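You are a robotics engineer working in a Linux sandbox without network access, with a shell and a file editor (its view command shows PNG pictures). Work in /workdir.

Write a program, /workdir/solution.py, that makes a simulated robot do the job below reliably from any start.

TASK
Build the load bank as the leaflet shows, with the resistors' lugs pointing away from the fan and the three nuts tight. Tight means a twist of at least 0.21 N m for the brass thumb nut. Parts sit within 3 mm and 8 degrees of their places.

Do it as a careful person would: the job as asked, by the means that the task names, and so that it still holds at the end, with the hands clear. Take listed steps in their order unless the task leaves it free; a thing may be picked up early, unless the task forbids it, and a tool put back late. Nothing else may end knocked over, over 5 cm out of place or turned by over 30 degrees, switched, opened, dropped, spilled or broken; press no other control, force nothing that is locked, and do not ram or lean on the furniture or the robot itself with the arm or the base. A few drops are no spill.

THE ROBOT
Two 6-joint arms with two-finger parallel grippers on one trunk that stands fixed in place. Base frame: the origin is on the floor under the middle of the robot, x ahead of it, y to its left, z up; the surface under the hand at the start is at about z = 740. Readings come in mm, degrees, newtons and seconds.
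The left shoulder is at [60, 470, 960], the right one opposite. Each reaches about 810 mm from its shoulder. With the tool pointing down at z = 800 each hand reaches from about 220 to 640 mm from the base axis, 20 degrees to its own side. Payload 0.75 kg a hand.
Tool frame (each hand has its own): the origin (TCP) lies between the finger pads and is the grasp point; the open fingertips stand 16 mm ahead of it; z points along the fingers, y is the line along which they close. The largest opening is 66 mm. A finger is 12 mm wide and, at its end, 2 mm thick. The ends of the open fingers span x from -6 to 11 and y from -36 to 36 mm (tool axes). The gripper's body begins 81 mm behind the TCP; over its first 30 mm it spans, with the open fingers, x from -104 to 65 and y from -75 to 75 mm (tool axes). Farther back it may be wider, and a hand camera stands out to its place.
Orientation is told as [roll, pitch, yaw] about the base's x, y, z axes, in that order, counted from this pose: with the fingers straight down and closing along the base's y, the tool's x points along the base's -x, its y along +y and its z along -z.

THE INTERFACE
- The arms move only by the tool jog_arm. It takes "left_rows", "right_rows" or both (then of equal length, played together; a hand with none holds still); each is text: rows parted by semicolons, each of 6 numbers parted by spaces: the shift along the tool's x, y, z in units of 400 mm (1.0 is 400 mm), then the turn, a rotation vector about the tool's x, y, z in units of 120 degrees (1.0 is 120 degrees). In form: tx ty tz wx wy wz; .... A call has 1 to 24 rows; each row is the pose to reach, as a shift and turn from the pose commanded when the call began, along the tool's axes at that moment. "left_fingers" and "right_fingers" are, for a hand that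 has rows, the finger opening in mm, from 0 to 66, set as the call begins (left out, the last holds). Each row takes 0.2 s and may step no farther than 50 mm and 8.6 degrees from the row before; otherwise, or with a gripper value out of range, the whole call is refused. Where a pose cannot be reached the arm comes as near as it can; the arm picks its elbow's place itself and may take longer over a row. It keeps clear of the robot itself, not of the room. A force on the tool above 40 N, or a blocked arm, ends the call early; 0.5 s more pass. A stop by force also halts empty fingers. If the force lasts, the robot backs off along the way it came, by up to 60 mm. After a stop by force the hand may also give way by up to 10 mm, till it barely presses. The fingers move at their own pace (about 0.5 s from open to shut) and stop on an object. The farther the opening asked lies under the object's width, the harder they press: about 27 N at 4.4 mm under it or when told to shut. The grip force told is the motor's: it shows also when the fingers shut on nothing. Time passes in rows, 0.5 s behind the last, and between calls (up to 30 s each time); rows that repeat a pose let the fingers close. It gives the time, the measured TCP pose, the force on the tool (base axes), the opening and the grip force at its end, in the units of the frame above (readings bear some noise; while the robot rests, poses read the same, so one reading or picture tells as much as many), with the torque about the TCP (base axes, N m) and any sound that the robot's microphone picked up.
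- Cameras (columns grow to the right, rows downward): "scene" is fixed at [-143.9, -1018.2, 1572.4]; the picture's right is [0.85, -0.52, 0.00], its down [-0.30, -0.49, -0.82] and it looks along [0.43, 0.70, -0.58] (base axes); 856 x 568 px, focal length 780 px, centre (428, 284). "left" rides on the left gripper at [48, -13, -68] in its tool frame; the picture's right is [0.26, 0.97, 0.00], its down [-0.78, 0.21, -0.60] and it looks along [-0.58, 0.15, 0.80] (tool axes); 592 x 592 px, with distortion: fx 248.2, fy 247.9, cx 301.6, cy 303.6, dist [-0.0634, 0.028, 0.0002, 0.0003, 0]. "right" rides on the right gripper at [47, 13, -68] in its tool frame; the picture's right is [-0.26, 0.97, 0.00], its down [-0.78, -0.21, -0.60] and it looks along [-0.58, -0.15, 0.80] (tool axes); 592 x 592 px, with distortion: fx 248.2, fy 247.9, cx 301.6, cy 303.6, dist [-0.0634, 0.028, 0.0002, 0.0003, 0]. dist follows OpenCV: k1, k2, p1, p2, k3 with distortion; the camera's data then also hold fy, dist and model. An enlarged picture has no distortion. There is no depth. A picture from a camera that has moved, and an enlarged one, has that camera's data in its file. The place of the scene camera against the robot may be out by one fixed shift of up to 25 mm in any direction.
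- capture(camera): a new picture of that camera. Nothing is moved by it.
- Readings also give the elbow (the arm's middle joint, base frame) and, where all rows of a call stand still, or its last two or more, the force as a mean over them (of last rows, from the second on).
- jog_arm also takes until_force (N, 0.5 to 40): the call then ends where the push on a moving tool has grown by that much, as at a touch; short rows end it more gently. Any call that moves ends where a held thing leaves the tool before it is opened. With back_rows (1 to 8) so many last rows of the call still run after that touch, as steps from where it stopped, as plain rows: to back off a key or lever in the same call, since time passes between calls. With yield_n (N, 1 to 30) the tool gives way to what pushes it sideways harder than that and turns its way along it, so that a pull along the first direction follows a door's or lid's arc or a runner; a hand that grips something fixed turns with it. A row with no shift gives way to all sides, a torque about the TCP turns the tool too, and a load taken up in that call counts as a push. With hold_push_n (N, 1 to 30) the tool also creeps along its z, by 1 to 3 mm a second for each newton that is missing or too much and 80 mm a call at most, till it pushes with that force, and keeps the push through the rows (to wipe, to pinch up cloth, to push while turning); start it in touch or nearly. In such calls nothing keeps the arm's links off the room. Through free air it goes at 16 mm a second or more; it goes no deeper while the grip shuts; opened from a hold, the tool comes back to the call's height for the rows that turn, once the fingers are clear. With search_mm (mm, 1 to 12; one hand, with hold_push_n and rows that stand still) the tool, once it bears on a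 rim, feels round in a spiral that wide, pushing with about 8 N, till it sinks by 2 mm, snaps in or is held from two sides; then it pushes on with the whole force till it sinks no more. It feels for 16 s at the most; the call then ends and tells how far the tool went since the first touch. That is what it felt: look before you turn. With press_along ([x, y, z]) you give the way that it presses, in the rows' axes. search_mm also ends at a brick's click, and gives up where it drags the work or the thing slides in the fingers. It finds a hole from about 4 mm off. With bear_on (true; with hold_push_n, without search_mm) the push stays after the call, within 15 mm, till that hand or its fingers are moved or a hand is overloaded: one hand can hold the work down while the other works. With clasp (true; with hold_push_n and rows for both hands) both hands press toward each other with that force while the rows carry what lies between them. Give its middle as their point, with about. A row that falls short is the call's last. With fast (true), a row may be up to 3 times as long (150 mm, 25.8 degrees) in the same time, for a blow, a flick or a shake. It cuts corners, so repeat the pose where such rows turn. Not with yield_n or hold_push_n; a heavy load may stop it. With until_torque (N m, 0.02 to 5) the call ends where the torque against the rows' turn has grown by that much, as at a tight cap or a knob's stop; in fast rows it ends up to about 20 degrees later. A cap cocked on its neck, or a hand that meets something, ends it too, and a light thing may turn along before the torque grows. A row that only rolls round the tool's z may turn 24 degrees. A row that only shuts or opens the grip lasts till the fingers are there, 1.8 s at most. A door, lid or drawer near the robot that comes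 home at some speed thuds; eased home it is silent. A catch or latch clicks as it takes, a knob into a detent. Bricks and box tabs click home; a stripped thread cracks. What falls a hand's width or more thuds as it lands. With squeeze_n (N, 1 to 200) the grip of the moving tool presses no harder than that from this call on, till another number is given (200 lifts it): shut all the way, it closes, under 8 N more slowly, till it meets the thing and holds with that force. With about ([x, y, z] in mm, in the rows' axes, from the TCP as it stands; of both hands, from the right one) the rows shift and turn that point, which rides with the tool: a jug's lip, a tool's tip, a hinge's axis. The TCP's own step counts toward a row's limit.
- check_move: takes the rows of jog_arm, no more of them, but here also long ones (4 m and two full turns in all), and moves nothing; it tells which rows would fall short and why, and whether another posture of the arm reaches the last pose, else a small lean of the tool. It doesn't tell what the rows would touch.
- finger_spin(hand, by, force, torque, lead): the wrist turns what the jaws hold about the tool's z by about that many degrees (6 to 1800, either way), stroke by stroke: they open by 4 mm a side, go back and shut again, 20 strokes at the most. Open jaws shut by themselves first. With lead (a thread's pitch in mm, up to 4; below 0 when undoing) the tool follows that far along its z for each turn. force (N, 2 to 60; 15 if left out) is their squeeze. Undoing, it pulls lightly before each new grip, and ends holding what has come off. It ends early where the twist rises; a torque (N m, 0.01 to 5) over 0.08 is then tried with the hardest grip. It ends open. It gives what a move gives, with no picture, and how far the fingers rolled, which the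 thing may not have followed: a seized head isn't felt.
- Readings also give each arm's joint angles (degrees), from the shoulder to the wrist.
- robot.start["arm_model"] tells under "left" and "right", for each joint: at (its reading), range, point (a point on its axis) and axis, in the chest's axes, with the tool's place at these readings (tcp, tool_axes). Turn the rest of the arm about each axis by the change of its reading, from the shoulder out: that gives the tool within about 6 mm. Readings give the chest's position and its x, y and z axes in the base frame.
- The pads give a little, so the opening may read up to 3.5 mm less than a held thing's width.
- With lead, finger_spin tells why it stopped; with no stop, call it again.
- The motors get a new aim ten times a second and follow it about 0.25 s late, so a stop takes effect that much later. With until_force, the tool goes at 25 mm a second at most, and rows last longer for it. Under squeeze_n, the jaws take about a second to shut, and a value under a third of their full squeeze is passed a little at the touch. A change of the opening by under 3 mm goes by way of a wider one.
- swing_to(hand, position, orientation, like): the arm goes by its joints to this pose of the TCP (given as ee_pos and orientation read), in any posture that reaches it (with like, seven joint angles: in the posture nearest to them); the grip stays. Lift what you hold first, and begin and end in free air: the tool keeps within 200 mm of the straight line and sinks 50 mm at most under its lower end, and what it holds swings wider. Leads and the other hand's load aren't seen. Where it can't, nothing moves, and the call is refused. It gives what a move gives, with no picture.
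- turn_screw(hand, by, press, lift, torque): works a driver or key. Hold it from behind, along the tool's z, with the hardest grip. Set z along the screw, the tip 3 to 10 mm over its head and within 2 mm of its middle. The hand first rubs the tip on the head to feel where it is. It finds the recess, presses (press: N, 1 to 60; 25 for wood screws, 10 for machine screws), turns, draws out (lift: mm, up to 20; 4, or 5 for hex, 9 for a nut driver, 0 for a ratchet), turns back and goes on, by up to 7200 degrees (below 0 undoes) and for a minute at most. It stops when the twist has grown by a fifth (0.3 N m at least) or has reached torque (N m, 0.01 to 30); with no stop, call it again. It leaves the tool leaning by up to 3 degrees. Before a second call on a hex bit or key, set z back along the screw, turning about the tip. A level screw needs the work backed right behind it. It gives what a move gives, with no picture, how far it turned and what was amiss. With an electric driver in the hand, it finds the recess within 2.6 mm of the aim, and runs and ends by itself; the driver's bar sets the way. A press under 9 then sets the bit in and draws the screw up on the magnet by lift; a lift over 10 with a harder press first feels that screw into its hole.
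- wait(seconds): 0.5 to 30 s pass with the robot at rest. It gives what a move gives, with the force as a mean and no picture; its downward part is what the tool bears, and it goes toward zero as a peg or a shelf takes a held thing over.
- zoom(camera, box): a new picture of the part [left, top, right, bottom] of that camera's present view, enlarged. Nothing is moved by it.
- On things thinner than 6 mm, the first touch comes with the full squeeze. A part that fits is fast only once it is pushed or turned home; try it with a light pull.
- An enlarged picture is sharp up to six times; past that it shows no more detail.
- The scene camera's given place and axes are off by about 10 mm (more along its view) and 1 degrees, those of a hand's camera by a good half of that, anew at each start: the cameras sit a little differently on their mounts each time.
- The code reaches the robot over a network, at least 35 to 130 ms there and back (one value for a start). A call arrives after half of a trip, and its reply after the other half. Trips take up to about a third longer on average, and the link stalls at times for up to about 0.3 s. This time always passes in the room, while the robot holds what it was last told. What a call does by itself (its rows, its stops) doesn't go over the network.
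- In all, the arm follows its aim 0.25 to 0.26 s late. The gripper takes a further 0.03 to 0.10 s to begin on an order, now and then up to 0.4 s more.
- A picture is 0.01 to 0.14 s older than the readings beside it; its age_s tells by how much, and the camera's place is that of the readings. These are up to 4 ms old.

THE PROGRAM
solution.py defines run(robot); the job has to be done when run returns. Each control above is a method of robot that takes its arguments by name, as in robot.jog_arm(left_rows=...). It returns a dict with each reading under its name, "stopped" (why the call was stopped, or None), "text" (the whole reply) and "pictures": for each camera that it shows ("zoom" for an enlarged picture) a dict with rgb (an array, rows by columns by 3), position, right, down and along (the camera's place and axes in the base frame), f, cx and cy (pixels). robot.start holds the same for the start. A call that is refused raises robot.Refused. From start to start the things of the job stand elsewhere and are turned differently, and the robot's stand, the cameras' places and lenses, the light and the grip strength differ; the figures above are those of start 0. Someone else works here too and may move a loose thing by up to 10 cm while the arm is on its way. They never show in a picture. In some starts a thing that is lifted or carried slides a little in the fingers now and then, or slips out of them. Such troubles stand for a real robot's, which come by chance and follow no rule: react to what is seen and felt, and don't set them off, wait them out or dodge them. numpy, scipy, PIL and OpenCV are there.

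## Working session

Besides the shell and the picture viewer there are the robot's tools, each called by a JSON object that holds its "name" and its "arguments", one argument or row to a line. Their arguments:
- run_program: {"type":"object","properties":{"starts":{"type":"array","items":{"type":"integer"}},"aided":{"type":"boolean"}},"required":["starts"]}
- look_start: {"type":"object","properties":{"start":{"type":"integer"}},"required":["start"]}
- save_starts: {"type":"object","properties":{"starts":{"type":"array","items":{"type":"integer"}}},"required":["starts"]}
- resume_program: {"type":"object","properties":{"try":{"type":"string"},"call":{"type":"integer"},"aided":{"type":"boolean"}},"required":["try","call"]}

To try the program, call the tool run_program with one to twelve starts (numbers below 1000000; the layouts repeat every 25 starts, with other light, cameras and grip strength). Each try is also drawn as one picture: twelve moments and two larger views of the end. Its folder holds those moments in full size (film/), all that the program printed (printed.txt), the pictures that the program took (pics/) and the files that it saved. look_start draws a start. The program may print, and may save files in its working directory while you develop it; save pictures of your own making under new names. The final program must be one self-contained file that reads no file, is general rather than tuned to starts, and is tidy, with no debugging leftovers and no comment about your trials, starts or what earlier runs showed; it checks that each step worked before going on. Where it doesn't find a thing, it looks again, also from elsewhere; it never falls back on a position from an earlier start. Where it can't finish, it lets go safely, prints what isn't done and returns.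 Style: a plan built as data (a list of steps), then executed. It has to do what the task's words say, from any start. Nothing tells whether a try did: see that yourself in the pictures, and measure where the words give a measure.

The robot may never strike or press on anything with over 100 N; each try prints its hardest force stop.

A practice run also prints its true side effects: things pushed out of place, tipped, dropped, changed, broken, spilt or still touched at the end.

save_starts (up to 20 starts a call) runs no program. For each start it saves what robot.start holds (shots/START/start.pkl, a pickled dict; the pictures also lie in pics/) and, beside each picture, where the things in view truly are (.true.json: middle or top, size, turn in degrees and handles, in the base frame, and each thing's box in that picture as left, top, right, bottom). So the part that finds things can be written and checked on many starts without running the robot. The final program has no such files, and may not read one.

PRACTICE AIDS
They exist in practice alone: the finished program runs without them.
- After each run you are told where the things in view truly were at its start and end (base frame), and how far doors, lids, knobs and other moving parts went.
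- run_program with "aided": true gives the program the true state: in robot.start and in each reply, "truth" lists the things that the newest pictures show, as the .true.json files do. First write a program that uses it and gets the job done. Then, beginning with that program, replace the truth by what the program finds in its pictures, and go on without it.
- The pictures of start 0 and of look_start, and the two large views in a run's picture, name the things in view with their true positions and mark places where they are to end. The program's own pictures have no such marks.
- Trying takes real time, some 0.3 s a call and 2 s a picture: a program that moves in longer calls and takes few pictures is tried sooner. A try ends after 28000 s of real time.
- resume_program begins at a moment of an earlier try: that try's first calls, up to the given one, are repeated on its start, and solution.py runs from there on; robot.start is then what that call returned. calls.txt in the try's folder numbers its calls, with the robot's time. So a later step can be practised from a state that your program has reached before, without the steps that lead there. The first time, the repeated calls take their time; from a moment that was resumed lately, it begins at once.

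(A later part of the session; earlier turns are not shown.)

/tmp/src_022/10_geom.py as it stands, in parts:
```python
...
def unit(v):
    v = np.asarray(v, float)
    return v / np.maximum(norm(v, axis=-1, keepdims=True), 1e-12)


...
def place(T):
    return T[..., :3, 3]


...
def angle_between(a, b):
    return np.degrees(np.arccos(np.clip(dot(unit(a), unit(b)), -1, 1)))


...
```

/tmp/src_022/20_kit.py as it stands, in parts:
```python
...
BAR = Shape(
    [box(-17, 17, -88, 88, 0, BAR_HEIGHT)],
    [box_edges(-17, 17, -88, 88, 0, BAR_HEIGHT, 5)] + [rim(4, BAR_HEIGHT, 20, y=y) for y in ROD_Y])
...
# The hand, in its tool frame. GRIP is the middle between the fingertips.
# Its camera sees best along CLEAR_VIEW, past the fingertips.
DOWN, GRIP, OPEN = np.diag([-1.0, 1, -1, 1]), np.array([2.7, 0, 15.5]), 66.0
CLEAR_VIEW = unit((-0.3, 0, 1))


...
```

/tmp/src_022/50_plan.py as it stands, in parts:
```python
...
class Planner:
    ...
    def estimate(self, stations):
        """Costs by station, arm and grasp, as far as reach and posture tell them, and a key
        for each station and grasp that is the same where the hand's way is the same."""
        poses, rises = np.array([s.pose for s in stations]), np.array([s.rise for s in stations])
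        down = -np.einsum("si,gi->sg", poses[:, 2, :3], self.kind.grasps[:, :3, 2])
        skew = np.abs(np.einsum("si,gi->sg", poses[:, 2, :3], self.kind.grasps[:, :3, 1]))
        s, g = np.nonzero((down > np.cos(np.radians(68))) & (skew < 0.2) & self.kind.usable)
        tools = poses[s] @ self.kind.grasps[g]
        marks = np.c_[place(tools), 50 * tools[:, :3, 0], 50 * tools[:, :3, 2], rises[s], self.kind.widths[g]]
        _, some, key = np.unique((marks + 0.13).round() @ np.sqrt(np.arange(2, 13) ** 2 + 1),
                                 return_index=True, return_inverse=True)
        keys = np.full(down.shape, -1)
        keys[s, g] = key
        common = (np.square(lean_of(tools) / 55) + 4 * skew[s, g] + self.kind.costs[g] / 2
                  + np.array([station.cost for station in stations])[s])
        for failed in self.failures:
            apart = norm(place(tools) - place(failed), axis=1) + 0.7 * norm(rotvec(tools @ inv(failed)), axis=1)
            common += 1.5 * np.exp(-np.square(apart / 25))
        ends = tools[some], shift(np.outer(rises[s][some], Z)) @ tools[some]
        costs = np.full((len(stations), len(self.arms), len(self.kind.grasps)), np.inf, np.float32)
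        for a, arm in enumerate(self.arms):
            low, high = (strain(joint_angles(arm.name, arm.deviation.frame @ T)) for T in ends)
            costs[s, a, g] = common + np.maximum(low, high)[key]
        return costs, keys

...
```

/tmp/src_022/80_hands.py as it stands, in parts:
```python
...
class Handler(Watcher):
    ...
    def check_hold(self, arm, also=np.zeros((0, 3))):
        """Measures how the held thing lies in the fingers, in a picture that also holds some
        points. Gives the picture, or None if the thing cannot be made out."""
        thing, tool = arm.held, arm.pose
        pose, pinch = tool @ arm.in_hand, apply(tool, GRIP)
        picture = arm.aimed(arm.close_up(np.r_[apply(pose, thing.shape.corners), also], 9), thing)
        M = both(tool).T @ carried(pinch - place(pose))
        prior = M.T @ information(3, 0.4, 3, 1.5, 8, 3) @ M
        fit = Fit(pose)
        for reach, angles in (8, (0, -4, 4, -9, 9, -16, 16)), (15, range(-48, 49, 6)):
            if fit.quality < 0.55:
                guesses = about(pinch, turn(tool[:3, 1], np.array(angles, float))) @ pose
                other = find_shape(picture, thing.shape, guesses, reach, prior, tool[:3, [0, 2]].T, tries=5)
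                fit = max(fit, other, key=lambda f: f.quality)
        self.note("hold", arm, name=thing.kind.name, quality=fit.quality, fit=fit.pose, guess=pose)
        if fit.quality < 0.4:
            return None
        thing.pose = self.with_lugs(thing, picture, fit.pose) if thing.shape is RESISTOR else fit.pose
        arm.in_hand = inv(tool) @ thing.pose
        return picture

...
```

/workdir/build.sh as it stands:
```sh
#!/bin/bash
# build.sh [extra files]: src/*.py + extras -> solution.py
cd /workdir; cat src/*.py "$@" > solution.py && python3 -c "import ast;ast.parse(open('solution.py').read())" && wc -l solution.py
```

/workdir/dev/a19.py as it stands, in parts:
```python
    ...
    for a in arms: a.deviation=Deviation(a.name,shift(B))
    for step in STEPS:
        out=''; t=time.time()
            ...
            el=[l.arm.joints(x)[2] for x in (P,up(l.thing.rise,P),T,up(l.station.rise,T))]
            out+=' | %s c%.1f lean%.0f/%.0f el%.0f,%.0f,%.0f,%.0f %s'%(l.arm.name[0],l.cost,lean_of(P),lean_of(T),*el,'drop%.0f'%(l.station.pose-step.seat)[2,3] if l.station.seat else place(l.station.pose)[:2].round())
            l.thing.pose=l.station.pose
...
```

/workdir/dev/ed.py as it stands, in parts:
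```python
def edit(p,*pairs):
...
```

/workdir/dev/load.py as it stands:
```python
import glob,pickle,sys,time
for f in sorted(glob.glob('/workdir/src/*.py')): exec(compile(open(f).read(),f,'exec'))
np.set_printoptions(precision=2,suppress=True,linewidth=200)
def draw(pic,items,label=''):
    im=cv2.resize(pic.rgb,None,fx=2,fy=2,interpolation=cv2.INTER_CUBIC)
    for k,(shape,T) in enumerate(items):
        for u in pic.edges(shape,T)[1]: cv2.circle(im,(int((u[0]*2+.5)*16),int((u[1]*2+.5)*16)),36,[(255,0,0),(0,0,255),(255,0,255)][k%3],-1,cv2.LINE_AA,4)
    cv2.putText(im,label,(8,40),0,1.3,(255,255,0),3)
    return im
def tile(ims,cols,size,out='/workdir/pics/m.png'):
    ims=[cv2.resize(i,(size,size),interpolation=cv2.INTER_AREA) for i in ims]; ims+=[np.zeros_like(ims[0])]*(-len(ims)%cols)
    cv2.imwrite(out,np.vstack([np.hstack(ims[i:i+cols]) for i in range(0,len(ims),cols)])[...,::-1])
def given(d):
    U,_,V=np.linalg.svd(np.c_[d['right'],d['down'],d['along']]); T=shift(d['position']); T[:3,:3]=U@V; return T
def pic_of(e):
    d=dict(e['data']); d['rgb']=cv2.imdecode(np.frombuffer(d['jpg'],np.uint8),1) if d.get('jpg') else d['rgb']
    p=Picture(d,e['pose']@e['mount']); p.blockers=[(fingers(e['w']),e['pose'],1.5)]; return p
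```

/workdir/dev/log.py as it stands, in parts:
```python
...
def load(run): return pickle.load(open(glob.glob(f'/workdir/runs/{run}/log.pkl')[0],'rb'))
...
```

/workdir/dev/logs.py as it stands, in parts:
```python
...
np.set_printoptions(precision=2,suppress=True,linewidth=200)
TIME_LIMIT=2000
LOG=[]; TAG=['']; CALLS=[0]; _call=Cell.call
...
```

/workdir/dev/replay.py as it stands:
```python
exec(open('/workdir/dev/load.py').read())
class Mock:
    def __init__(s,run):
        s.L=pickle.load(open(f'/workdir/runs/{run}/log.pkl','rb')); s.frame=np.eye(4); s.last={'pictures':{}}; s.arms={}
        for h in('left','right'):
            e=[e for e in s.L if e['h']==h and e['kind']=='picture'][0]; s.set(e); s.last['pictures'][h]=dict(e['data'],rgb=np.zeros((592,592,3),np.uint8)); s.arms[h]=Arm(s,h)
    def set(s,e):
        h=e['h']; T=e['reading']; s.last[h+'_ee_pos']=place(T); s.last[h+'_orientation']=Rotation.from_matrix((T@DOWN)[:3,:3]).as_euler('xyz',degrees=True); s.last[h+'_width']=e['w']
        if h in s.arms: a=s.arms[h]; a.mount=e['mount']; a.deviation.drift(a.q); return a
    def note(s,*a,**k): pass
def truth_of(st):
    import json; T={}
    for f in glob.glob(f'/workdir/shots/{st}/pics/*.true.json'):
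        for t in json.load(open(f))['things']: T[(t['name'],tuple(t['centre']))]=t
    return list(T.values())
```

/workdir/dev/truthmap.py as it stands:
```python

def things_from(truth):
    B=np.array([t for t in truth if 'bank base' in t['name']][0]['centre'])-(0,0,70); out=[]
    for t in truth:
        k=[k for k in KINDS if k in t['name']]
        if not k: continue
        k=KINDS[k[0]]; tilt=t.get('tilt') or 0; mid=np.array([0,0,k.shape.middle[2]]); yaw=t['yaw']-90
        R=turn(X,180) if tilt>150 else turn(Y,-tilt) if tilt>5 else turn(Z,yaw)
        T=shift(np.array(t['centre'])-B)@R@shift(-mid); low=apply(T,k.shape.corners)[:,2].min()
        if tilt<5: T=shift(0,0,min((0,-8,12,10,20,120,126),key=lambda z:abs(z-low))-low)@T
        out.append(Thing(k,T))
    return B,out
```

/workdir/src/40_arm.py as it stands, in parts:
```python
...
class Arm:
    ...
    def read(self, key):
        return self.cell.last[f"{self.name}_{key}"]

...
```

```bash
cd /workdir && cat > dev/f5.py <<'EOF'
exec(open('/workdir/dev/log.py').read().split("if __name__")[0])
import collections
S=collections.defaultdict(list)
for pat in sys.argv[1:]:
  for d in sorted(glob.glob('/workdir/runs/'+pat)):
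    run=d.split('/')[-1]
    try: L=load(run)
    except Exception: continue
    blocked=0
    for i,e in enumerate(L):
        if e['kind']=='lined up': blocked=0
        if e['kind']=='blocked': blocked+=1
        if e['kind']=='led in':
            flat=angle_between(e['pose'][:3,:3]@unit(GRIP-place(e['mount'])),-Z)
            name=' '.join(e['tag'].split()[:2]) if 'bush' in e['tag'] else 'resistor' if 'resistor' in e['tag'] else e['tag'].split()[0]
            S[name,int(flat//20*20)].append((blocked>0,not(e['beside']<4 and e['depth']>3.3)))
for k in sorted(S): v=np.array(S[k]); print(k,len(v),'blocked',v[:,0].sum(),'failed',v[:,1].sum())
EOF
python3 dev/f5.py '022_*' '021_*' '019_*'
```

```text
('fan', 20) 8 blocked 0 failed 0
('fan', 40) 16 blocked 0 failed 0
('lower bush', 0) 3 blocked 0 failed 0
('lower bush', 20) 11 blocked 0 failed 0
('lower bush', 40) 30 blocked 2 failed 1
('lower bush', 60) 26 blocked 3 failed 1
('lower bush', 80) 2 blocked 0 failed 1
('nut', 0) 4 blocked 3 failed 3
('nut', 20) 19 blocked 4 failed 3
('nut', 40) 20 blocked 3 failed 5
('nut', 60) 8 blocked 2 failed 4
('nut', 80) 2 blocked 0 failed 0
('resistor', 0) 16 blocked 0 failed 0
('resistor', 20) 19 blocked 0 failed 0
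('resistor', 40) 16 blocked 0 failed 2
('resistor', 60) 4 blocked 0 failed 0
('tie', 0) 7 blocked 1 failed 1
('tie', 20) 9 blocked 0 failed 6
('tie', 60) 3 blocked 0 failed 0
('tie', 80) 11 blocked 5 failed 9
('upper bush', 0) 7 blocked 1 failed 0
('upper bush', 20) 30 blocked 6 failed 0
('upper bush', 40) 11 blocked 3 failed 0
('upper bush', 60) 1 blocked 0 failed 0
```

```bash
cd /workdir && cat > /tmp/e4.py <<'EOF'
exec(open('/workdir/dev/ed.py').read())
edit('80_hands.py',
 ("""        for reach, angles in (8, (0, -4, 4, -9, 9, -16, 16)), (15, range(-48, 49, 6)):
            if fit.quality < 0.55:
""","""        for good, reach, angles in (1, 8, [0]), (0.88, 8, (-4, 4, -9, 9, -16, 16)), (0.55, 15, range(-48, 49, 6)):
            if fit.quality < good:
"""))
edit('50_plan.py',
 ("""        for failed in self.failures:
""","""        if self.kind.shape is BAR:  # seen end on, the bar cannot be lined up with the rods
            flat = angle_between(tools[:, :3, :3] @ TO_FINGERS, -Z)
            common += np.square(np.maximum(flat - 52, 0) / 12) * np.array([station.seat for station in stations])[s]
        for failed in self.failures:
"""))
edit('20_kit.py',
 ("# Its camera sees best along CLEAR_VIEW, past the fingertips.\n","# Its camera sees them along TO_FINGERS, and sees best along CLEAR_VIEW, past them.\n"),
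 ("CLEAR_VIEW = unit((-0.3, 0, 1))\n","TO_FINGERS, CLEAR_VIEW = unit((-0.54, 0, 1)), unit((-0.3, 0, 1))\n"))
EOF
python3 /tmp/e4.py && sed -i 's/for step in STEPS:/for step in STEPS:\n        if os.environ.get("ONLY") and not step.title.startswith(os.environ["ONLY"]):\n            x=[x for x in things if x.kind is step.kind and x.step is None and (step.kind.name!="bush" or (x.pose[2,2]>0)==(step.seat[2,2]>0))]\n            if x: x[0].pose=step.seat; x[0].step=step\n            continue/; 1s/^/import os\n/' dev/a19.py && ONLY=tie timeout 550 python3 dev/a19.py 0 1 2 3 4 5 6 7 8 9 10 11 12 | paste - - | cut -c1-220
```

```text
start 0 [ 520. -190.  748.] 14	  tie bar over the rods   6.2s  | l c9.8 lean45/45 el50,51,54,55 [-135.  -10.] | r c1.4 lean0/0 el106,105,64,60 drop0
start 1 [520. -90. 748.] 14	  tie bar over the rods   0.4s  | l c4.2 lean52/52 el58,60,42,40 drop0
start 2 [520.  10. 748.] 14	  tie bar over the rods   0.1s  | l c1.6 lean30/30 el63,63,53,49 drop0
start 3 [470. -40. 748.] 14	  tie bar over the rods   0.1s  | l c1.5 lean30/30 el77,77,55,51 drop0
start 4 [ 520. -190.  748.] 14	  tie bar over the rods   0.8s  | l c8.7 lean30/30 el38,37,90,90 [-150.  110.] | r c0.6 lean0/0 el81,80,68,64 drop0
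start 5 [ 470. -140.  748.] 14	  tie bar over the rods   0.6s  | l c4.2 lean52/52 el72,73,42,39 drop0
start 6 [ 520. -140.  748.] 14	  tie bar over the rods   0.3s  | l c6.1 lean52/52 el58,59,41,39 drop0
start 7 [520. -90. 748.] 14	  tie bar over the rods   0.4s  | l c4.2 lean52/52 el58,60,42,40 drop0
start 8 [ 520. -190.  748.] 14	  tie bar over the rods   1.2s  | l c8.5 lean30/30 el38,37,72,72 [-150.   50.] | r c0.6 lean0/0 el95,94,68,64 drop0
start 9 [ 520. -140.  748.] 14	  tie bar over the rods   0.7s  | l c6.1 lean52/52 el58,59,41,39 drop0
start 10 [520.  10. 748.] 14	  tie bar over the rods   0.1s  | l c1.6 lean30/30 el63,63,53,49 drop0
start 11 [470. -90. 748.] 14	  tie bar over the rods   0.1s  | l c2.4 lean45/45 el76,77,55,52 drop0
start 12 [470. -90. 748.] 14	  tie bar over the rods   0.1s  | l c2.4 lean45/45 el76,77,55,52 drop0
```

```bash
cd /workdir && sed -i "s/out+=' | %s c%.1f lean/out+=' flat%.0f q%s'%(angle_between(T[:3,:3]@TO_FINGERS,-Z),l.arm.joints(T).round()); out+=' | %s c%.1f lean/" dev/a19.py && ONLY=tie timeout 550 python3 dev/a19.py 1 5 6 11 2 | paste - - | cut -c1-220; grep -n "TO_FINGERS" src/*.py
```

```text
start 1 [520. -90. 748.] 14	  tie bar over the rods   1.1s  flat24 q[ -42.   59.   42.  -50.   50. -108.] | l c4.2 lean52/52 el58,60,42,40 drop0
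start 5 [ 470. -140.  748.] 14	  tie bar over the rods   0.6s  flat24 q[ -49.   59.   42.  -48.   45. -114.] | l c4.2 lean52/52 el72,73,42,39 drop0
start 6 [ 520. -140.  748.] 14	  tie bar over the rods   0.3s  flat24 q[ -42.   60.   41.  -50.   51. -109.] | l c6.1 lean52/52 el58,59,41,39 drop0
start 11 [470. -90. 748.] 14	  tie bar over the rods   0.1s  flat17 q[ -47.   51.   55.  -42.   47. -114.] | l c2.4 lean45/45 el76,77,55,52 drop0
start 2 [520.  10. 748.] 14	  tie bar over the rods   0.1s  flat2 q[ -39.   48.   53.  -26.   62. -120.] | l c1.6 lean30/30 el63,63,53,49 drop0
src/20_kit.py:59:# Its camera sees them along TO_FINGERS, and sees best along CLEAR_VIEW, past them.
src/20_kit.py:61:TO_FINGERS, CLEAR_VIEW = unit((-0.54, 0, 1)), unit((-0.3, 0, 1))
src/50_plan.py:82:            flat = angle_between(tools[:, :3, :3] @ TO_FINGERS, -Z)
```

```bash
cd /workdir && sed -i 's/^TIME_LIMIT=2000/TIME_LIMIT=2700/' dev/logs.py && ./build.sh dev/logs.py && rm -rf /tmp/src_026 && cp -r src /tmp/src_026 && python3 -m pyflakes solution.py 2>/dev/null | head; df -h /workdir | tail -1
```

```text
2535 solution.py
/dev/vda        252G  2.6G   79G   4% /
```

{"name": "run_program", "arguments": {
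  "starts": [13,14,15,16,17,18,19,20,21,22,23,24]
}}

```text
start 13: the program ran to its end; ended at 1260 s after 904 calls; force stops 0; side effects: none; picture: runs/026_start13/film.png
truly, at the start (base frame, mm): ceramic bush middle [362.0, 269.0, 756.0], turned 54.0 degrees; ceramic bush middle [395.0, -270.0, 758.0], turned -180.0 degrees; green resistor middle [528.0, 261.0, 793.0], turned -64.0 degrees; ceramic bush middle [437.0, 139.0, 756.0], turned 20.0 degrees; ceramic bush middle [395.0, -330.0, 758.0], turned -180.0 degrees; brown resistor middle [457.0, -374.0, 793.0], turned -117.0 degrees; ceramic bush middle [452.0, 286.0, 756.0], turned 35.0 degrees; ceramic bush middle [395.0, -390.0, 758.0], turned -180.0 degrees; black resistor middle [518.0, 84.0, 793.0], turned 77.0 degrees; red tie bar middle [595.0, 160.0, 763.0], turned -90.0 degrees; cooling fan middle [639.0, -379.0, 778.0], turned 110.0 degrees; brass thumb nut middle [341.0, 193.0, 755.0], turned 43.0 degrees; brass thumb nut middle [313.0, 63.0, 752.0], turned 102.0 degrees; brass thumb nut middle [310.0, -417.0, 749.0], turned -51.0 degrees; load bank kit board middle [495.0, -90.0, 750.0], turned -90.0 degrees; load bank base middle [520.0, -90.0, 818.0], turned -90.0 degrees
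truly, at the end (base frame, mm): ceramic bush middle [495.0, -155.0, 766.0], turned 113.0 degrees; ceramic bush middle [495.0, -90.0, 859.0], turned 0.0 degrees; green resistor middle [489.0, -25.0, 813.0], turned -90.0 degrees; ceramic bush middle [495.0, -89.0, 766.0], turned -56.0 degrees; brown resistor middle [489.0, -89.0, 813.0], turned -89.0 degrees; ceramic bush middle [495.0, -25.0, 766.0], turned -66.0 degrees; ceramic bush middle [495.0, -155.0, 859.0], turned 105.0 degrees; black resistor middle [488.0, -156.0, 813.0], turned -90.0 degrees; red tie bar middle [495.0, -89.0, 871.0], turned -90.0 degrees; cooling fan middle [561.0, -90.0, 788.0], turned -90.0 degrees; brass thumb nut middle [341.0, 193.0, 755.0], turned 43.0 degrees; brass thumb nut middle [313.0, 63.0, 752.0], turned 102.0 degrees; brass thumb nut middle [310.0, -417.0, 749.0], turned -51.0 degrees
Giving up: it did not work out in many tries
Not done: nut tight on the left rod; nut tight on the middle rod; nut tight on the right rod
steps [76, 121, 172, 222, 302, 369, 433, 525, 577, 615, 657, 713] legs 29 events [] nuts []

start 14: the program ran to its end; ended at 1240 s after 908 calls; force stops 0; side effects: none; picture: runs/026_start14/film.png
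truly, at the start (base frame, mm): ceramic bush middle [601.0, -42.0, 756.0], turned -30.0 degrees; ceramic bush middle [345.0, -320.0, 758.0], turned 180.0 degrees; green resistor middle [610.0, 21.0, 793.0], turned 170.0 degrees; ceramic bush middle [319.0, -98.0, 756.0], turned 160.0 degrees; ceramic bush middle [345.0, -380.0, 758.0], turned 180.0 degrees; brown resistor middle [313.0, -528.0, 793.0], turned -37.0 degrees; ceramic bush middle [303.0, 190.0, 756.0], turned 94.0 degrees; ceramic bush middle [345.0, -440.0, 758.0], turned 180.0 degrees; black resistor middle [305.0, 247.0, 793.0], turned 156.0 degrees; red tie bar middle [545.0, 110.0, 763.0], turned -90.0 degrees; cooling fan middle [525.0, -298.0, 778.0], turned 19.0 degrees; brass thumb nut middle [391.0, 29.0, 755.0], turned -32.0 degrees; brass thumb nut middle [576.0, -216.0, 755.0], turned -72.0 degrees; brass thumb nut middle [298.0, -191.0, 755.0], turned 82.0 degrees; load bank base middle [470.0, -140.0, 818.0], turned -90.0 degrees; load bank kit board middle [445.0, -140.0, 750.0], turned -90.0 degrees
truly, at the end (base frame, mm): ceramic bush middle [444.0, -141.0, 766.0], turned -75.0 degrees; green resistor middle [439.0, -75.0, 813.0], turned -90.0 degrees; ceramic bush middle [445.0, -76.0, 766.0], turned -141.0 degrees; ceramic bush middle [444.0, -141.0, 859.0], turned 180.0 degrees; brown resistor middle [438.0, -141.0, 813.0], turned -90.0 degrees; ceramic bush middle [444.0, -205.0, 766.0], turned 152.0 degrees; ceramic bush middle [444.0, -76.0, 859.0], turned 150.0 degrees; black resistor middle [438.0, -205.0, 813.0], turned -89.0 degrees; red tie bar middle [444.0, -141.0, 871.0], turned -90.0 degrees; cooling fan middle [510.0, -141.0, 788.0], turned 90.0 degrees; brass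 thumb nut middle [444.0, -206.0, 881.0], turned -130.0 degrees; brass thumb nut middle [444.0, -141.0, 881.0], turned -105.0 degrees; brass thumb nut middle [444.0, -76.0, 881.0], turned 56.0 degrees
tie bar over the rods: the tie bar slipped out of the fingers; looking again
The load bank is built and its nuts are tight.
steps [77, 116, 164, 221, 260, 361, 403, 485, 523, 557, 590, 658, 832, 1022, 1199, 1215] legs 17 events [(610, 'stopped in row|')] nuts [0.35, 0.35, 0.33, 0.49, 0.45]

start 15: the program ran to its end; ended at 1763 s after 1121 calls; force stops 0; side effects: none; picture: runs/026_start15/film.png
truly, at the start (base frame, mm): ceramic bush middle [346.0, -55.0, 756.0], turned -170.0 degrees; ceramic bush middle [395.0, -220.0, 758.0], turned 180.0 degrees; green resistor middle [379.0, -127.0, 793.0], turned -115.0 degrees; ceramic bush middle [657.0, 250.0, 756.0], turned 2.0 degrees; ceramic bush middle [395.0, -280.0, 758.0], turned 180.0 degrees; brown resistor middle [526.0, -361.0, 793.0], turned -117.0 degrees; ceramic bush middle [313.0, 309.0, 754.0], turned 61.0 degrees; ceramic bush middle [395.0, -340.0, 758.0], turned 180.0 degrees; black resistor middle [326.0, 216.0, 793.0], turned -107.0 degrees; red tie bar middle [595.0, 210.0, 763.0], turned -90.0 degrees; cooling fan middle [323.0, -320.0, 778.0], turned 124.0 degrees; brass thumb nut middle [504.0, 218.0, 755.0], turned -159.0 degrees; brass thumb nut middle [417.0, 107.0, 755.0], turned -55.0 degrees; brass thumb nut middle [468.0, -383.0, 755.0], turned -99.0 degrees; load bank kit board middle [495.0, -40.0, 750.0], turned -90.0 degrees; load bank base middle [520.0, -40.0, 818.0], turned -90.0 degrees
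truly, at the end (base frame, mm): ceramic bush middle [496.0, -40.0, 766.0], turned -110.0 degrees; green resistor middle [490.0, 25.0, 813.0], turned -95.0 degrees; ceramic bush middle [496.0, 24.0, 766.0], turned -29.0 degrees; ceramic bush middle [496.0, -40.0, 859.0], turned -30.0 degrees; brown resistor middle [489.0, -38.0, 813.0], turned -97.0 degrees; ceramic bush middle [496.0, -105.0, 766.0], turned 178.0 degrees; ceramic bush middle [496.0, 25.0, 859.0], turned -31.0 degrees; black resistor middle [489.0, -105.0, 813.0], turned -89.0 degrees; red tie bar middle [496.0, -41.0, 871.0], turned -90.0 degrees; cooling fan middle [562.0, -40.0, 788.0], turned 90.0 degrees; brass thumb nut middle [496.0, -105.0, 881.0], turned 144.0 degrees; brass thumb nut middle [496.0, 25.0, 881.0], turned -111.0 degrees; brass thumb nut middle [496.0, -40.0, 881.0], turned -5.0 degrees
The load bank is built and its nuts are tight.
steps [93, 135, 184, 229, 327, 376, 426, 504, 548, 591, 625, 662, 1091, 1475, 1659, 1711] legs 16 events [] nuts [0.55, 0.51, 0.33, 0.43, 0.42]

start 16: the program ran to its end; ended at 1536 s after 1010 calls; force stops 0; side effects: none; picture: runs/026_start16/film.png
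truly, at the start (base frame, mm): ceramic bush middle [608.0, 124.0, 756.0], turned 56.0 degrees; ceramic bush middle [345.0, -220.0, 758.0], turned 180.0 degrees; green resistor middle [613.0, 257.0, 793.0], turned 5.0 degrees; ceramic bush middle [292.0, 219.0, 756.0], turned -23.0 degrees; ceramic bush middle [345.0, -280.0, 758.0], turned 180.0 degrees; brown resistor middle [280.0, 23.0, 793.0], turned 101.0 degrees; ceramic bush middle [388.0, 233.0, 756.0], turned 6.0 degrees; ceramic bush middle [345.0, -340.0, 758.0], turned 180.0 degrees; black resistor middle [445.0, 132.0, 793.0], turned 84.0 degrees; red tie bar middle [545.0, 210.0, 763.0], turned -90.0 degrees; cooling fan middle [418.0, -343.0, 778.0], turned 149.0 degrees; brass thumb nut middle [346.0, -86.0, 755.0], turned -78.0 degrees; brass thumb nut middle [291.0, -181.0, 755.0], turned 115.0 degrees; brass thumb nut middle [571.0, 69.0, 755.0], turned 169.0 degrees; load bank kit board middle [445.0, -40.0, 750.0], turned -90.0 degrees; load bank base middle [470.0, -40.0, 818.0], turned -90.0 degrees
truly, at the end (base frame, mm): ceramic bush middle [445.0, 24.0, 766.0], turned 26.0 degrees; ceramic bush middle [446.0, 24.0, 859.0], turned -45.0 degrees; green resistor middle [439.0, 24.0, 813.0], turned -92.0 degrees; ceramic bush middle [445.0, -106.0, 766.0], turned -111.0 degrees; ceramic bush middle [445.0, -41.0, 859.0], turned -60.0 degrees; brown resistor middle [438.0, -40.0, 813.0], turned -90.0 degrees; ceramic bush middle [445.0, -41.0, 766.0], turned 141.0 degrees; black resistor middle [439.0, -105.0, 813.0], turned -89.0 degrees; red tie bar middle [445.0, -42.0, 871.0], turned -91.0 degrees; cooling fan middle [511.0, -41.0, 788.0], turned 90.0 degrees; brass thumb nut middle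 [445.0, 24.0, 881.0], turned -163.0 degrees; brass thumb nut middle [445.0, -41.0, 881.0], turned -136.0 degrees; brass thumb nut middle [445.0, -106.0, 881.0], turned 110.0 degrees
black resistor on the right rod: the resistor slipped out of the fingers; looking again
The load bank is built and its nuts are tight.
steps [81, 132, 201, 245, 287, 331, 396, 525, 583, 620, 653, 689, 1067, 1240, 1446, 1496] legs 16 events [(469, 'stopped in row|')] nuts [0.44, 0.35, 0.27, 0.33, 0.29]

start 17: the program ran to its end; ended at 1317 s after 928 calls; force stops 0; side effects: none; picture: runs/026_start17/film.png
truly, at the start (base frame, mm): ceramic bush middle [383.0, 141.0, 756.0], turned 80.0 degrees; ceramic bush middle [345.0, -420.0, 758.0], turned 180.0 degrees; green resistor middle [476.0, 51.0, 793.0], turned 176.0 degrees; ceramic bush middle [260.0, -196.0, 753.0], turned 154.0 degrees; ceramic bush middle [345.0, -480.0, 758.0], turned 180.0 degrees; brown resistor middle [380.0, -593.0, 793.0], turned -119.0 degrees; ceramic bush middle [317.0, 124.0, 756.0], turned -58.0 degrees; ceramic bush middle [345.0, -540.0, 758.0], turned 180.0 degrees; black resistor middle [273.0, 30.0, 793.0], turned -131.0 degrees; red tie bar middle [545.0, 10.0, 763.0], turned -90.0 degrees; cooling fan middle [604.0, -337.0, 778.0], turned 105.0 degrees; brass thumb nut middle [292.0, -494.0, 755.0], turned -5.0 degrees; brass thumb nut middle [579.0, -121.0, 755.0], turned -149.0 degrees; brass thumb nut middle [564.0, -525.0, 755.0], turned 25.0 degrees; load bank base middle [470.0, -240.0, 818.0], turned -90.0 degrees; load bank kit board middle [445.0, -240.0, 750.0], turned -90.0 degrees
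truly, at the end (base frame, mm): ceramic bush middle [444.0, -306.0, 766.0], turned 170.0 degrees; ceramic bush middle [443.0, -241.0, 859.0], turned -60.0 degrees; green resistor middle [437.0, -177.0, 813.0], turned -87.0 degrees; ceramic bush middle [443.0, -176.0, 766.0], turned -109.0 degrees; brown resistor middle [438.0, -241.0, 813.0], turned -88.0 degrees; ceramic bush middle [444.0, -241.0, 766.0], turned -103.0 degrees; black resistor middle [438.0, -307.0, 813.0], turned -83.0 degrees; red tie bar middle [443.0, -241.0, 871.0], turned 90.0 degrees; cooling fan middle [510.0, -241.0, 788.0], turned 90.0 degrees; brass thumb nut middle [444.0, -241.0, 881.0], turned -153.0 degrees; brass thumb nut middle [444.0, -306.0, 881.0], turned -60.0 degrees; brass thumb nut middle [444.0, -176.0, 881.0], turned 164.0 degrees; load bank kit board middle [444.0, -240.0, 750.0], turned -90.0 degrees; load bank base middle [469.0, -241.0, 818.0], turned -90.0 degrees
upper bush on the right rod: the bush slipped out of the fingers; looking again
The load bank is built and its nuts are tight.
steps [85, 121, 185, 224, 286, 329, 377, 458, 503, 553, 627, 669, 877, 1088, 1264, 1293] legs 18 events [(578, 'stopped in row|')] nuts [0.3, 0.31, 0.39, 0.3, 0.35]

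start 18: the program ran to its end; ended at 1133 s after 862 calls; force stops 0; side effects: none; picture: runs/026_start18/film.png
truly, at the start (base frame, mm): ceramic bush middle [362.0, 158.0, 756.0], turned -124.0 degrees; ceramic bush middle [395.0, -170.0, 758.0], turned 180.0 degrees; green resistor middle [423.0, 212.0, 793.0], turned 66.0 degrees; ceramic bush middle [335.0, 279.0, 756.0], turned -138.0 degrees; ceramic bush middle [395.0, -230.0, 758.0], turned 180.0 degrees; brown resistor middle [395.0, -343.0, 793.0], turned 60.0 degrees; ceramic bush middle [635.0, 138.0, 756.0], turned -56.0 degrees; ceramic bush middle [395.0, -290.0, 758.0], turned 180.0 degrees; black resistor middle [478.0, 353.0, 793.0], turned 116.0 degrees; red tie bar middle [595.0, 260.0, 763.0], turned -90.0 degrees; cooling fan middle [656.0, -287.0, 778.0], turned 165.0 degrees; brass thumb nut middle [612.0, -149.0, 755.0], turned 69.0 degrees; brass thumb nut middle [303.0, -175.0, 747.0], turned 138.0 degrees; brass thumb nut middle [314.0, 86.0, 752.0], turned 103.0 degrees; load bank kit board middle [495.0, 10.0, 750.0], turned -90.0 degrees; load bank base middle [520.0, 10.0, 818.0], turned -90.0 degrees
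truly, at the end (base frame, mm): ceramic bush middle [495.0, 74.0, 766.0], turned 116.0 degrees; ceramic bush middle [495.0, -55.0, 859.0], turned 90.0 degrees; green resistor middle [489.0, 74.0, 813.0], turned -91.0 degrees; ceramic bush middle [496.0, -55.0, 766.0], turned 133.0 degrees; ceramic bush middle [496.0, 10.0, 859.0], turned 90.0 degrees; brown resistor middle [490.0, 10.0, 813.0], turned -92.0 degrees; ceramic bush middle [496.0, 10.0, 766.0], turned -41.0 degrees; ceramic bush middle [495.0, 74.0, 859.0], turned 60.0 degrees; black resistor middle [489.0, -54.0, 813.0], turned -90.0 degrees; red tie bar middle [496.0, 9.0, 871.0], turned -90.0 degrees; cooling fan middle [562.0, 10.0, 788.0], turned -90.0 degrees; brass thumb nut middle [612.0, -149.0, 755.0], turned 69.0 degrees; brass thumb nut middle [303.0, -175.0, 747.0], turned 138.0 degrees; brass thumb nut middle [309.0, 84.0, 749.0], turned 113.0 degrees
Giving up: it did not work out in many tries
Not done: nut tight on the left rod; nut tight on the middle rod; nut tight on the right rod
steps [127, 175, 228, 289, 341, 460, 536, 630, 735, 783, 818, 851] legs 29 events [] nuts []

start 19: the program ran to its end; ended at 1883 s after 1243 calls; force stops 0; side effects: none; picture: runs/026_start19/film.png
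truly, at the start (base frame, mm): ceramic bush middle [651.0, 112.0, 756.0], turned 27.0 degrees; ceramic bush middle [395.0, -170.0, 758.0], turned 180.0 degrees; green resistor middle [447.0, 253.0, 793.0], turned 80.0 degrees; ceramic bush middle [342.0, 167.0, 756.0], turned -68.0 degrees; ceramic bush middle [395.0, -230.0, 758.0], turned 180.0 degrees; brown resistor middle [334.0, -240.0, 793.0], turned -100.0 degrees; ceramic bush middle [496.0, 368.0, 756.0], turned 61.0 degrees; ceramic bush middle [395.0, -290.0, 758.0], turned 180.0 degrees; black resistor middle [328.0, 62.0, 793.0], turned -73.0 degrees; red tie bar middle [595.0, 260.0, 763.0], turned -90.0 degrees; cooling fan middle [466.0, -364.0, 778.0], turned 159.0 degrees; brass thumb nut middle [447.0, -217.0, 755.0], turned 177.0 degrees; brass thumb nut middle [306.0, -130.0, 747.0], turned 106.0 degrees; brass thumb nut middle [575.0, -232.0, 755.0], turned 123.0 degrees; load bank kit board middle [495.0, 10.0, 750.0], turned -90.0 degrees; load bank base middle [520.0, 10.0, 818.0], turned -90.0 degrees
truly, at the end (base frame, mm): ceramic bush middle [496.0, -54.0, 766.0], turned 16.0 degrees; ceramic bush middle [496.0, 76.0, 859.0], turned 106.0 degrees; green resistor middle [489.0, 77.0, 813.0], turned -89.0 degrees; ceramic bush middle [497.0, 12.0, 859.0], turned -60.0 degrees; brown resistor middle [490.0, 11.0, 813.0], turned -90.0 degrees; ceramic bush middle [496.0, 76.0, 766.0], turned -105.0 degrees; black resistor middle [490.0, -53.0, 813.0], turned -90.0 degrees; red tie bar middle [497.0, 11.0, 871.0], turned -90.0 degrees; cooling fan middle [563.0, 11.0, 788.0], turned -90.0 degrees; brass thumb nut middle [497.0, 11.0, 881.0], turned -23.0 degrees; brass thumb nut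 middle [496.0, 76.0, 881.0], turned 52.0 degrees
nut tight on the left rod: stopped (left hand): the arm was blocked (hand on the robot's body); t; looking again
The load bank is built and its nuts are tight.
steps [78, 130, 185, 236, 302, 359, 411, 457, 540, 582, 615, 652, 1013, 1432, 1789, 1836] legs 16 events [(671, 'stopped (left |')] nuts [0.38, 0.41, 0.58, 0.38, 0.47]

start 20: the program ran to its end; ended at 1317 s after 906 calls; force stops 0; side effects: none; picture: runs/026_start20/film.png
truly, at the start (base frame, mm): ceramic bush middle [366.0, -153.0, 756.0], turned 95.0 degrees; ceramic bush middle [395.0, -470.0, 758.0], turned 180.0 degrees; green resistor middle [498.0, -119.0, 793.0], turned 156.0 degrees; ceramic bush middle [305.0, 49.0, 752.0], turned -129.0 degrees; ceramic bush middle [395.0, -530.0, 758.0], turned 180.0 degrees; brown resistor middle [364.0, -402.0, 793.0], turned -163.0 degrees; ceramic bush middle [631.0, -234.0, 756.0], turned 159.0 degrees; ceramic bush middle [395.0, -590.0, 758.0], turned 180.0 degrees; black resistor middle [540.0, -15.0, 793.0], turned -167.0 degrees; red tie bar middle [595.0, -40.0, 763.0], turned -90.0 degrees; cooling fan middle [457.0, -601.0, 778.0], turned -139.0 degrees; brass thumb nut middle [554.0, -456.0, 755.0], turned 96.0 degrees; brass thumb nut middle [477.0, -22.0, 755.0], turned -57.0 degrees; brass thumb nut middle [330.0, -254.0, 755.0], turned 176.0 degrees; load bank kit board middle [495.0, -290.0, 750.0], turned -90.0 degrees; load bank base middle [520.0, -290.0, 818.0], turned -90.0 degrees
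truly, at the end (base frame, mm): ceramic bush middle [494.0, -225.0, 766.0], turned 95.0 degrees; ceramic bush middle [494.0, -356.0, 859.0], turned -180.0 degrees; green resistor middle [486.0, -225.0, 813.0], turned -89.0 degrees; ceramic bush middle [494.0, -355.0, 766.0], turned 65.0 degrees; ceramic bush middle [494.0, -291.0, 859.0], turned -180.0 degrees; brown resistor middle [487.0, -291.0, 813.0], turned -91.0 degrees; ceramic bush middle [494.0, -291.0, 766.0], turned 159.0 degrees; black resistor middle [487.0, -356.0, 813.0], turned -89.0 degrees; red tie bar middle [495.0, -292.0, 871.0], turned -90.0 degrees; cooling fan middle [560.0, -291.0, 788.0], turned 90.0 degrees; brass thumb nut middle [493.0, -226.0, 881.0], turned 71.0 degrees; brass thumb nut middle [494.0, -356.0, 881.0], turned -154.0 degrees; brass thumb nut middle [494.0, -291.0, 881.0], turned 37.0 degrees; load bank kit board middle [494.0, -290.0, 750.0], turned -90.0 degrees; load bank base middle [519.0, -290.0, 818.0], turned -90.0 degrees
The load bank is built and its nuts are tight.
steps [150, 198, 242, 278, 418, 465, 514, 559, 601, 640, 677, 713, 899, 1088, 1275, 1293] legs 14 events [] nuts [0.34, 0.33, 0.34, 0.36, 0.36]

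start 21: the program ran to its end; ended at 1835 s after 1353 calls; force stops 0; side effects: none; picture: runs/026_start21/film.png
truly, at the start (base frame, mm): ceramic bush middle [439.0, 65.0, 756.0], turned -176.0 degrees; ceramic bush middle [395.0, -270.0, 758.0], turned 180.0 degrees; green resistor middle [636.0, -173.0, 793.0], turned 8.0 degrees; ceramic bush middle [311.0, -31.0, 753.0], turned 127.0 degrees; ceramic bush middle [395.0, -330.0, 758.0], turned 180.0 degrees; brown resistor middle [628.0, -47.0, 793.0], turned 143.0 degrees; ceramic bush middle [323.0, 190.0, 756.0], turned 97.0 degrees; ceramic bush middle [395.0, -390.0, 758.0], turned 180.0 degrees; black resistor middle [648.0, 49.0, 793.0], turned 3.0 degrees; red tie bar middle [595.0, 160.0, 763.0], turned -90.0 degrees; cooling fan middle [565.0, -254.0, 778.0], turned 92.0 degrees; brass thumb nut middle [414.0, -101.0, 755.0], turned 22.0 degrees; brass thumb nut middle [397.0, -198.0, 755.0], turned 155.0 degrees; brass thumb nut middle [310.0, -343.0, 749.0], turned 122.0 degrees; load bank kit board middle [495.0, -90.0, 750.0], turned -90.0 degrees; load bank base middle [520.0, -90.0, 818.0], turned -90.0 degrees
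truly, at the end (base frame, mm): ceramic bush middle [493.0, -90.0, 766.0], turned 122.0 degrees; ceramic bush middle [493.0, -90.0, 859.0], turned 0.0 degrees; green resistor middle [486.0, -25.0, 813.0], turned -91.0 degrees; ceramic bush middle [493.0, -25.0, 766.0], turned -51.0 degrees; brown resistor middle [487.0, -91.0, 813.0], turned -91.0 degrees; ceramic bush middle [493.0, -155.0, 766.0], turned 138.0 degrees; ceramic bush middle [493.0, -155.0, 859.0], turned 105.0 degrees; black resistor middle [486.0, -155.0, 813.0], turned -90.0 degrees; red tie bar middle [493.0, -90.0, 871.0], turned -90.0 degrees; brass thumb nut middle [493.0, -90.0, 881.0], turned 142.0 degrees; brass thumb nut middle [310.0, -343.0, 749.0], turned 122.0 degrees
Giving up: it did not work out in many tries
Not done: nut tight on the right rod
steps [70, 104, 151, 190, 231, 304, 434, 533, 569, 611, 650, 690, 1071, 1465] legs 41 events [] nuts [0.46, 0.31]

start 22: the program ran to its end; ended at 1861 s after 1248 calls; force stops 0; side effects: none; picture: runs/026_start22/film.png
truly, at the start (base frame, mm): ceramic bush middle [331.0, 213.0, 756.0], turned -48.0 degrees; ceramic bush middle [395.0, -270.0, 758.0], turned -180.0 degrees; green resistor middle [498.0, 231.0, 793.0], turned -85.0 degrees; ceramic bush middle [532.0, 285.0, 756.0], turned 49.0 degrees; ceramic bush middle [395.0, -330.0, 758.0], turned -180.0 degrees; brown resistor middle [388.0, -205.0, 793.0], turned -44.0 degrees; ceramic bush middle [656.0, 160.0, 756.0], turned -24.0 degrees; ceramic bush middle [395.0, -390.0, 758.0], turned -180.0 degrees; black resistor middle [407.0, 283.0, 793.0], turned 47.0 degrees; red tie bar middle [595.0, 160.0, 763.0], turned -90.0 degrees; cooling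 fan middle [521.0, -399.0, 778.0], turned 128.0 degrees; brass thumb nut middle [334.0, -4.0, 755.0], turned -73.0 degrees; brass thumb nut middle [412.0, 167.0, 755.0], turned -109.0 degrees; brass thumb nut middle [322.0, -210.0, 755.0], turned 34.0 degrees; load bank kit board middle [495.0, -90.0, 750.0], turned -90.0 degrees; load bank base middle [520.0, -90.0, 818.0], turned -90.0 degrees
truly, at the end (base frame, mm): ceramic bush middle [491.0, -25.0, 766.0], turned -166.0 degrees; ceramic bush middle [492.0, -89.0, 859.0], turned -28.0 degrees; green resistor middle [484.0, -26.0, 813.0], turned -88.0 degrees; ceramic bush middle [493.0, -89.0, 766.0], turned 144.0 degrees; ceramic bush middle [491.0, -25.0, 859.0], turned -29.0 degrees; brown resistor middle [487.0, -89.0, 813.0], turned -88.0 degrees; ceramic bush middle [495.0, -155.0, 766.0], turned -70.0 degrees; black resistor middle [489.0, -155.0, 813.0], turned -89.0 degrees; red tie bar middle [492.0, -90.0, 871.0], turned -88.0 degrees; cooling fan middle [558.0, -88.0, 788.0], turned 92.0 degrees; brass thumb nut middle [490.0, -25.0, 881.0], turned -124.0 degrees; brass thumb nut middle [494.0, -154.0, 881.0], turned 75.0 degrees; brass thumb nut middle [492.0, -89.0, 881.0], turned 110.0 degrees
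nut tight on the right rod: the nut slipped out of the fingers; looking again
The load bank is built and its nuts are tight.
steps [77, 127, 185, 258, 361, 412, 493, 592, 661, 713, 748, 792, 1199, 1580, 1773, 1816] legs 17 events [(1612, 'stopped in row|')] nuts [0.35, 0.45, 0.35, 0.36, 0.42]

start 23: the program ran to its end; ended at 88 s after 56 calls; force stops 0; side effects: none; picture: runs/026_start23/film.png
truly, at the start (base frame, mm): ceramic bush middle [355.0, 88.0, 752.0], turned -55.0 degrees; ceramic bush middle [445.0, -220.0, 758.0], turned 180.0 degrees; green resistor middle [677.0, -55.0, 793.0], turned -95.0 degrees; ceramic bush middle [462.0, -52.0, 756.0], turned 154.0 degrees; ceramic bush middle [445.0, -280.0, 758.0], turned 180.0 degrees; brown resistor middle [380.0, -310.0, 793.0], turned 140.0 degrees; ceramic bush middle [351.0, 313.0, 748.0], turned -87.0 degrees; ceramic bush middle [445.0, -340.0, 758.0], turned 180.0 degrees; black resistor middle [680.0, 84.0, 793.0], turned 100.0 degrees; red tie bar middle [645.0, 210.0, 763.0], turned -90.0 degrees; cooling fan middle [514.0, -426.0, 778.0], turned 83.0 degrees; brass thumb nut middle [388.0, 202.0, 755.0], turned -63.0 degrees; brass thumb nut middle [502.0, -296.0, 755.0], turned -120.0 degrees; brass thumb nut middle [537.0, 117.0, 755.0], turned 129.0 degrees; load bank kit board middle [545.0, -40.0, 750.0], turned -90.0 degrees; load bank base middle [570.0, -40.0, 818.0], turned -90.0 degrees
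truly, at the end (base frame, mm): ceramic bush middle [355.0, 88.0, 752.0], turned -55.0 degrees; ceramic bush middle [445.0, -220.0, 758.0], turned 180.0 degrees; green resistor middle [677.0, -55.0, 793.0], turned -95.0 degrees; ceramic bush middle [462.0, -52.0, 756.0], turned 154.0 degrees; ceramic bush middle [445.0, -280.0, 758.0], turned 180.0 degrees; brown resistor middle [380.0, -310.0, 793.0], turned 140.0 degrees; ceramic bush middle [351.0, 313.0, 748.0], turned -87.0 degrees; ceramic bush middle [445.0, -340.0, 758.0], turned 180.0 degrees; black resistor middle [680.0, 84.0, 793.0], turned 100.0 degrees; red tie bar middle [645.0, 210.0, 763.0], turned -90.0 degrees; cooling fan middle [514.0, -426.0, 778.0], turned 83.0 degrees; brass thumb nut middle [388.0, 202.0, 755.0], turned -63.0 degrees; brass thumb nut middle [502.0, -296.0, 755.0], turned -120.0 degrees; brass thumb nut middle [537.0, 117.0, 755.0], turned 129.0 degrees
Giving up: no fan can be found and brought to its place
Not done: fan in its pocket; lower bush on the left rod; lower bush on the middle rod; lower bush on the right rod; green resistor on the left rod; brown resistor on the middle rod; black resistor on the right rod; upper bush on the left rod; upper bush on the middle rod; upper bush on the right rod; tie bar over the rods; nut tight on the left rod; nut tight on the middle rod; nut tight on the right rod
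steps [74] legs 0 events [] nuts []

start 24: the program ran to its end; ended at 1367 s after 996 calls; force stops 0; side effects: none; picture: runs/026_start24/film.png
truly, at the start (base frame, mm): ceramic bush middle [259.0, -336.0, 753.0], turned 89.0 degrees; ceramic bush middle [345.0, -420.0, 758.0], turned 180.0 degrees; green resistor middle [401.0, -69.0, 793.0], turned -101.0 degrees; ceramic bush middle [599.0, -112.0, 756.0], turned 165.0 degrees; ceramic bush middle [345.0, -480.0, 758.0], turned 180.0 degrees; brown resistor middle [499.0, -579.0, 793.0], turned -18.0 degrees; ceramic bush middle [350.0, 108.0, 756.0], turned -11.0 degrees; ceramic bush middle [345.0, -540.0, 758.0], turned 180.0 degrees; black resistor middle [274.0, -209.0, 793.0], turned -134.0 degrees; red tie bar middle [545.0, 10.0, 763.0], turned -90.0 degrees; cooling fan middle [418.0, -531.0, 778.0], turned -114.0 degrees; brass thumb nut middle [398.0, -395.0, 755.0], turned -24.0 degrees; brass thumb nut middle [398.0, 5.0, 755.0], turned 27.0 degrees; brass thumb nut middle [535.0, -395.0, 755.0], turned 180.0 degrees; load bank base middle [470.0, -240.0, 818.0], turned -90.0 degrees; load bank kit board middle [445.0, -240.0, 750.0], turned -90.0 degrees
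truly, at the end (base frame, mm): ceramic bush middle [446.0, -306.0, 766.0], turned 56.0 degrees; ceramic bush middle [445.0, -241.0, 859.0], turned -119.0 degrees; green resistor middle [437.0, -176.0, 813.0], turned -90.0 degrees; ceramic bush middle [444.0, -241.0, 766.0], turned 136.0 degrees; brown resistor middle [438.0, -241.0, 813.0], turned -89.0 degrees; ceramic bush middle [444.0, -176.0, 766.0], turned -103.0 degrees; black resistor middle [440.0, -306.0, 813.0], turned -89.0 degrees; red tie bar middle [443.0, -241.0, 871.0], turned 91.0 degrees; cooling fan middle [511.0, -240.0, 788.0], turned 2.0 degrees; brass thumb nut middle [444.0, -241.0, 881.0], turned -30.0 degrees; brass thumb nut middle [445.0, -306.0, 881.0], turned 12.0 degrees; brass thumb nut middle [444.0, -176.0, 881.0], turned -139.0 degrees; load bank kit board middle [445.0, -240.0, 750.0], turned -90.0 degrees; load bank base middle [469.0, -241.0, 818.0], turned -89.0 degrees
fan in its pocket: the fan slipped out of the fingers; looking again
fan in its pocket: stopped in row 3 (right hand): the held thing left the tool; the comma; looking again
tie bar over the rods: the tie bar slipped out of the fingers; looking again
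The load bank is built and its nuts are tight.
steps [77, 246, 301, 347, 394, 440, 486, 604, 651, 690, 721, 790, 983, 1156, 1326, 1343] legs 19 events [(101, 'stopped in row|'), (741, 'stopped in row|')] nuts [0.37, 0.37, 0.34, 0.33, 0.33]
```

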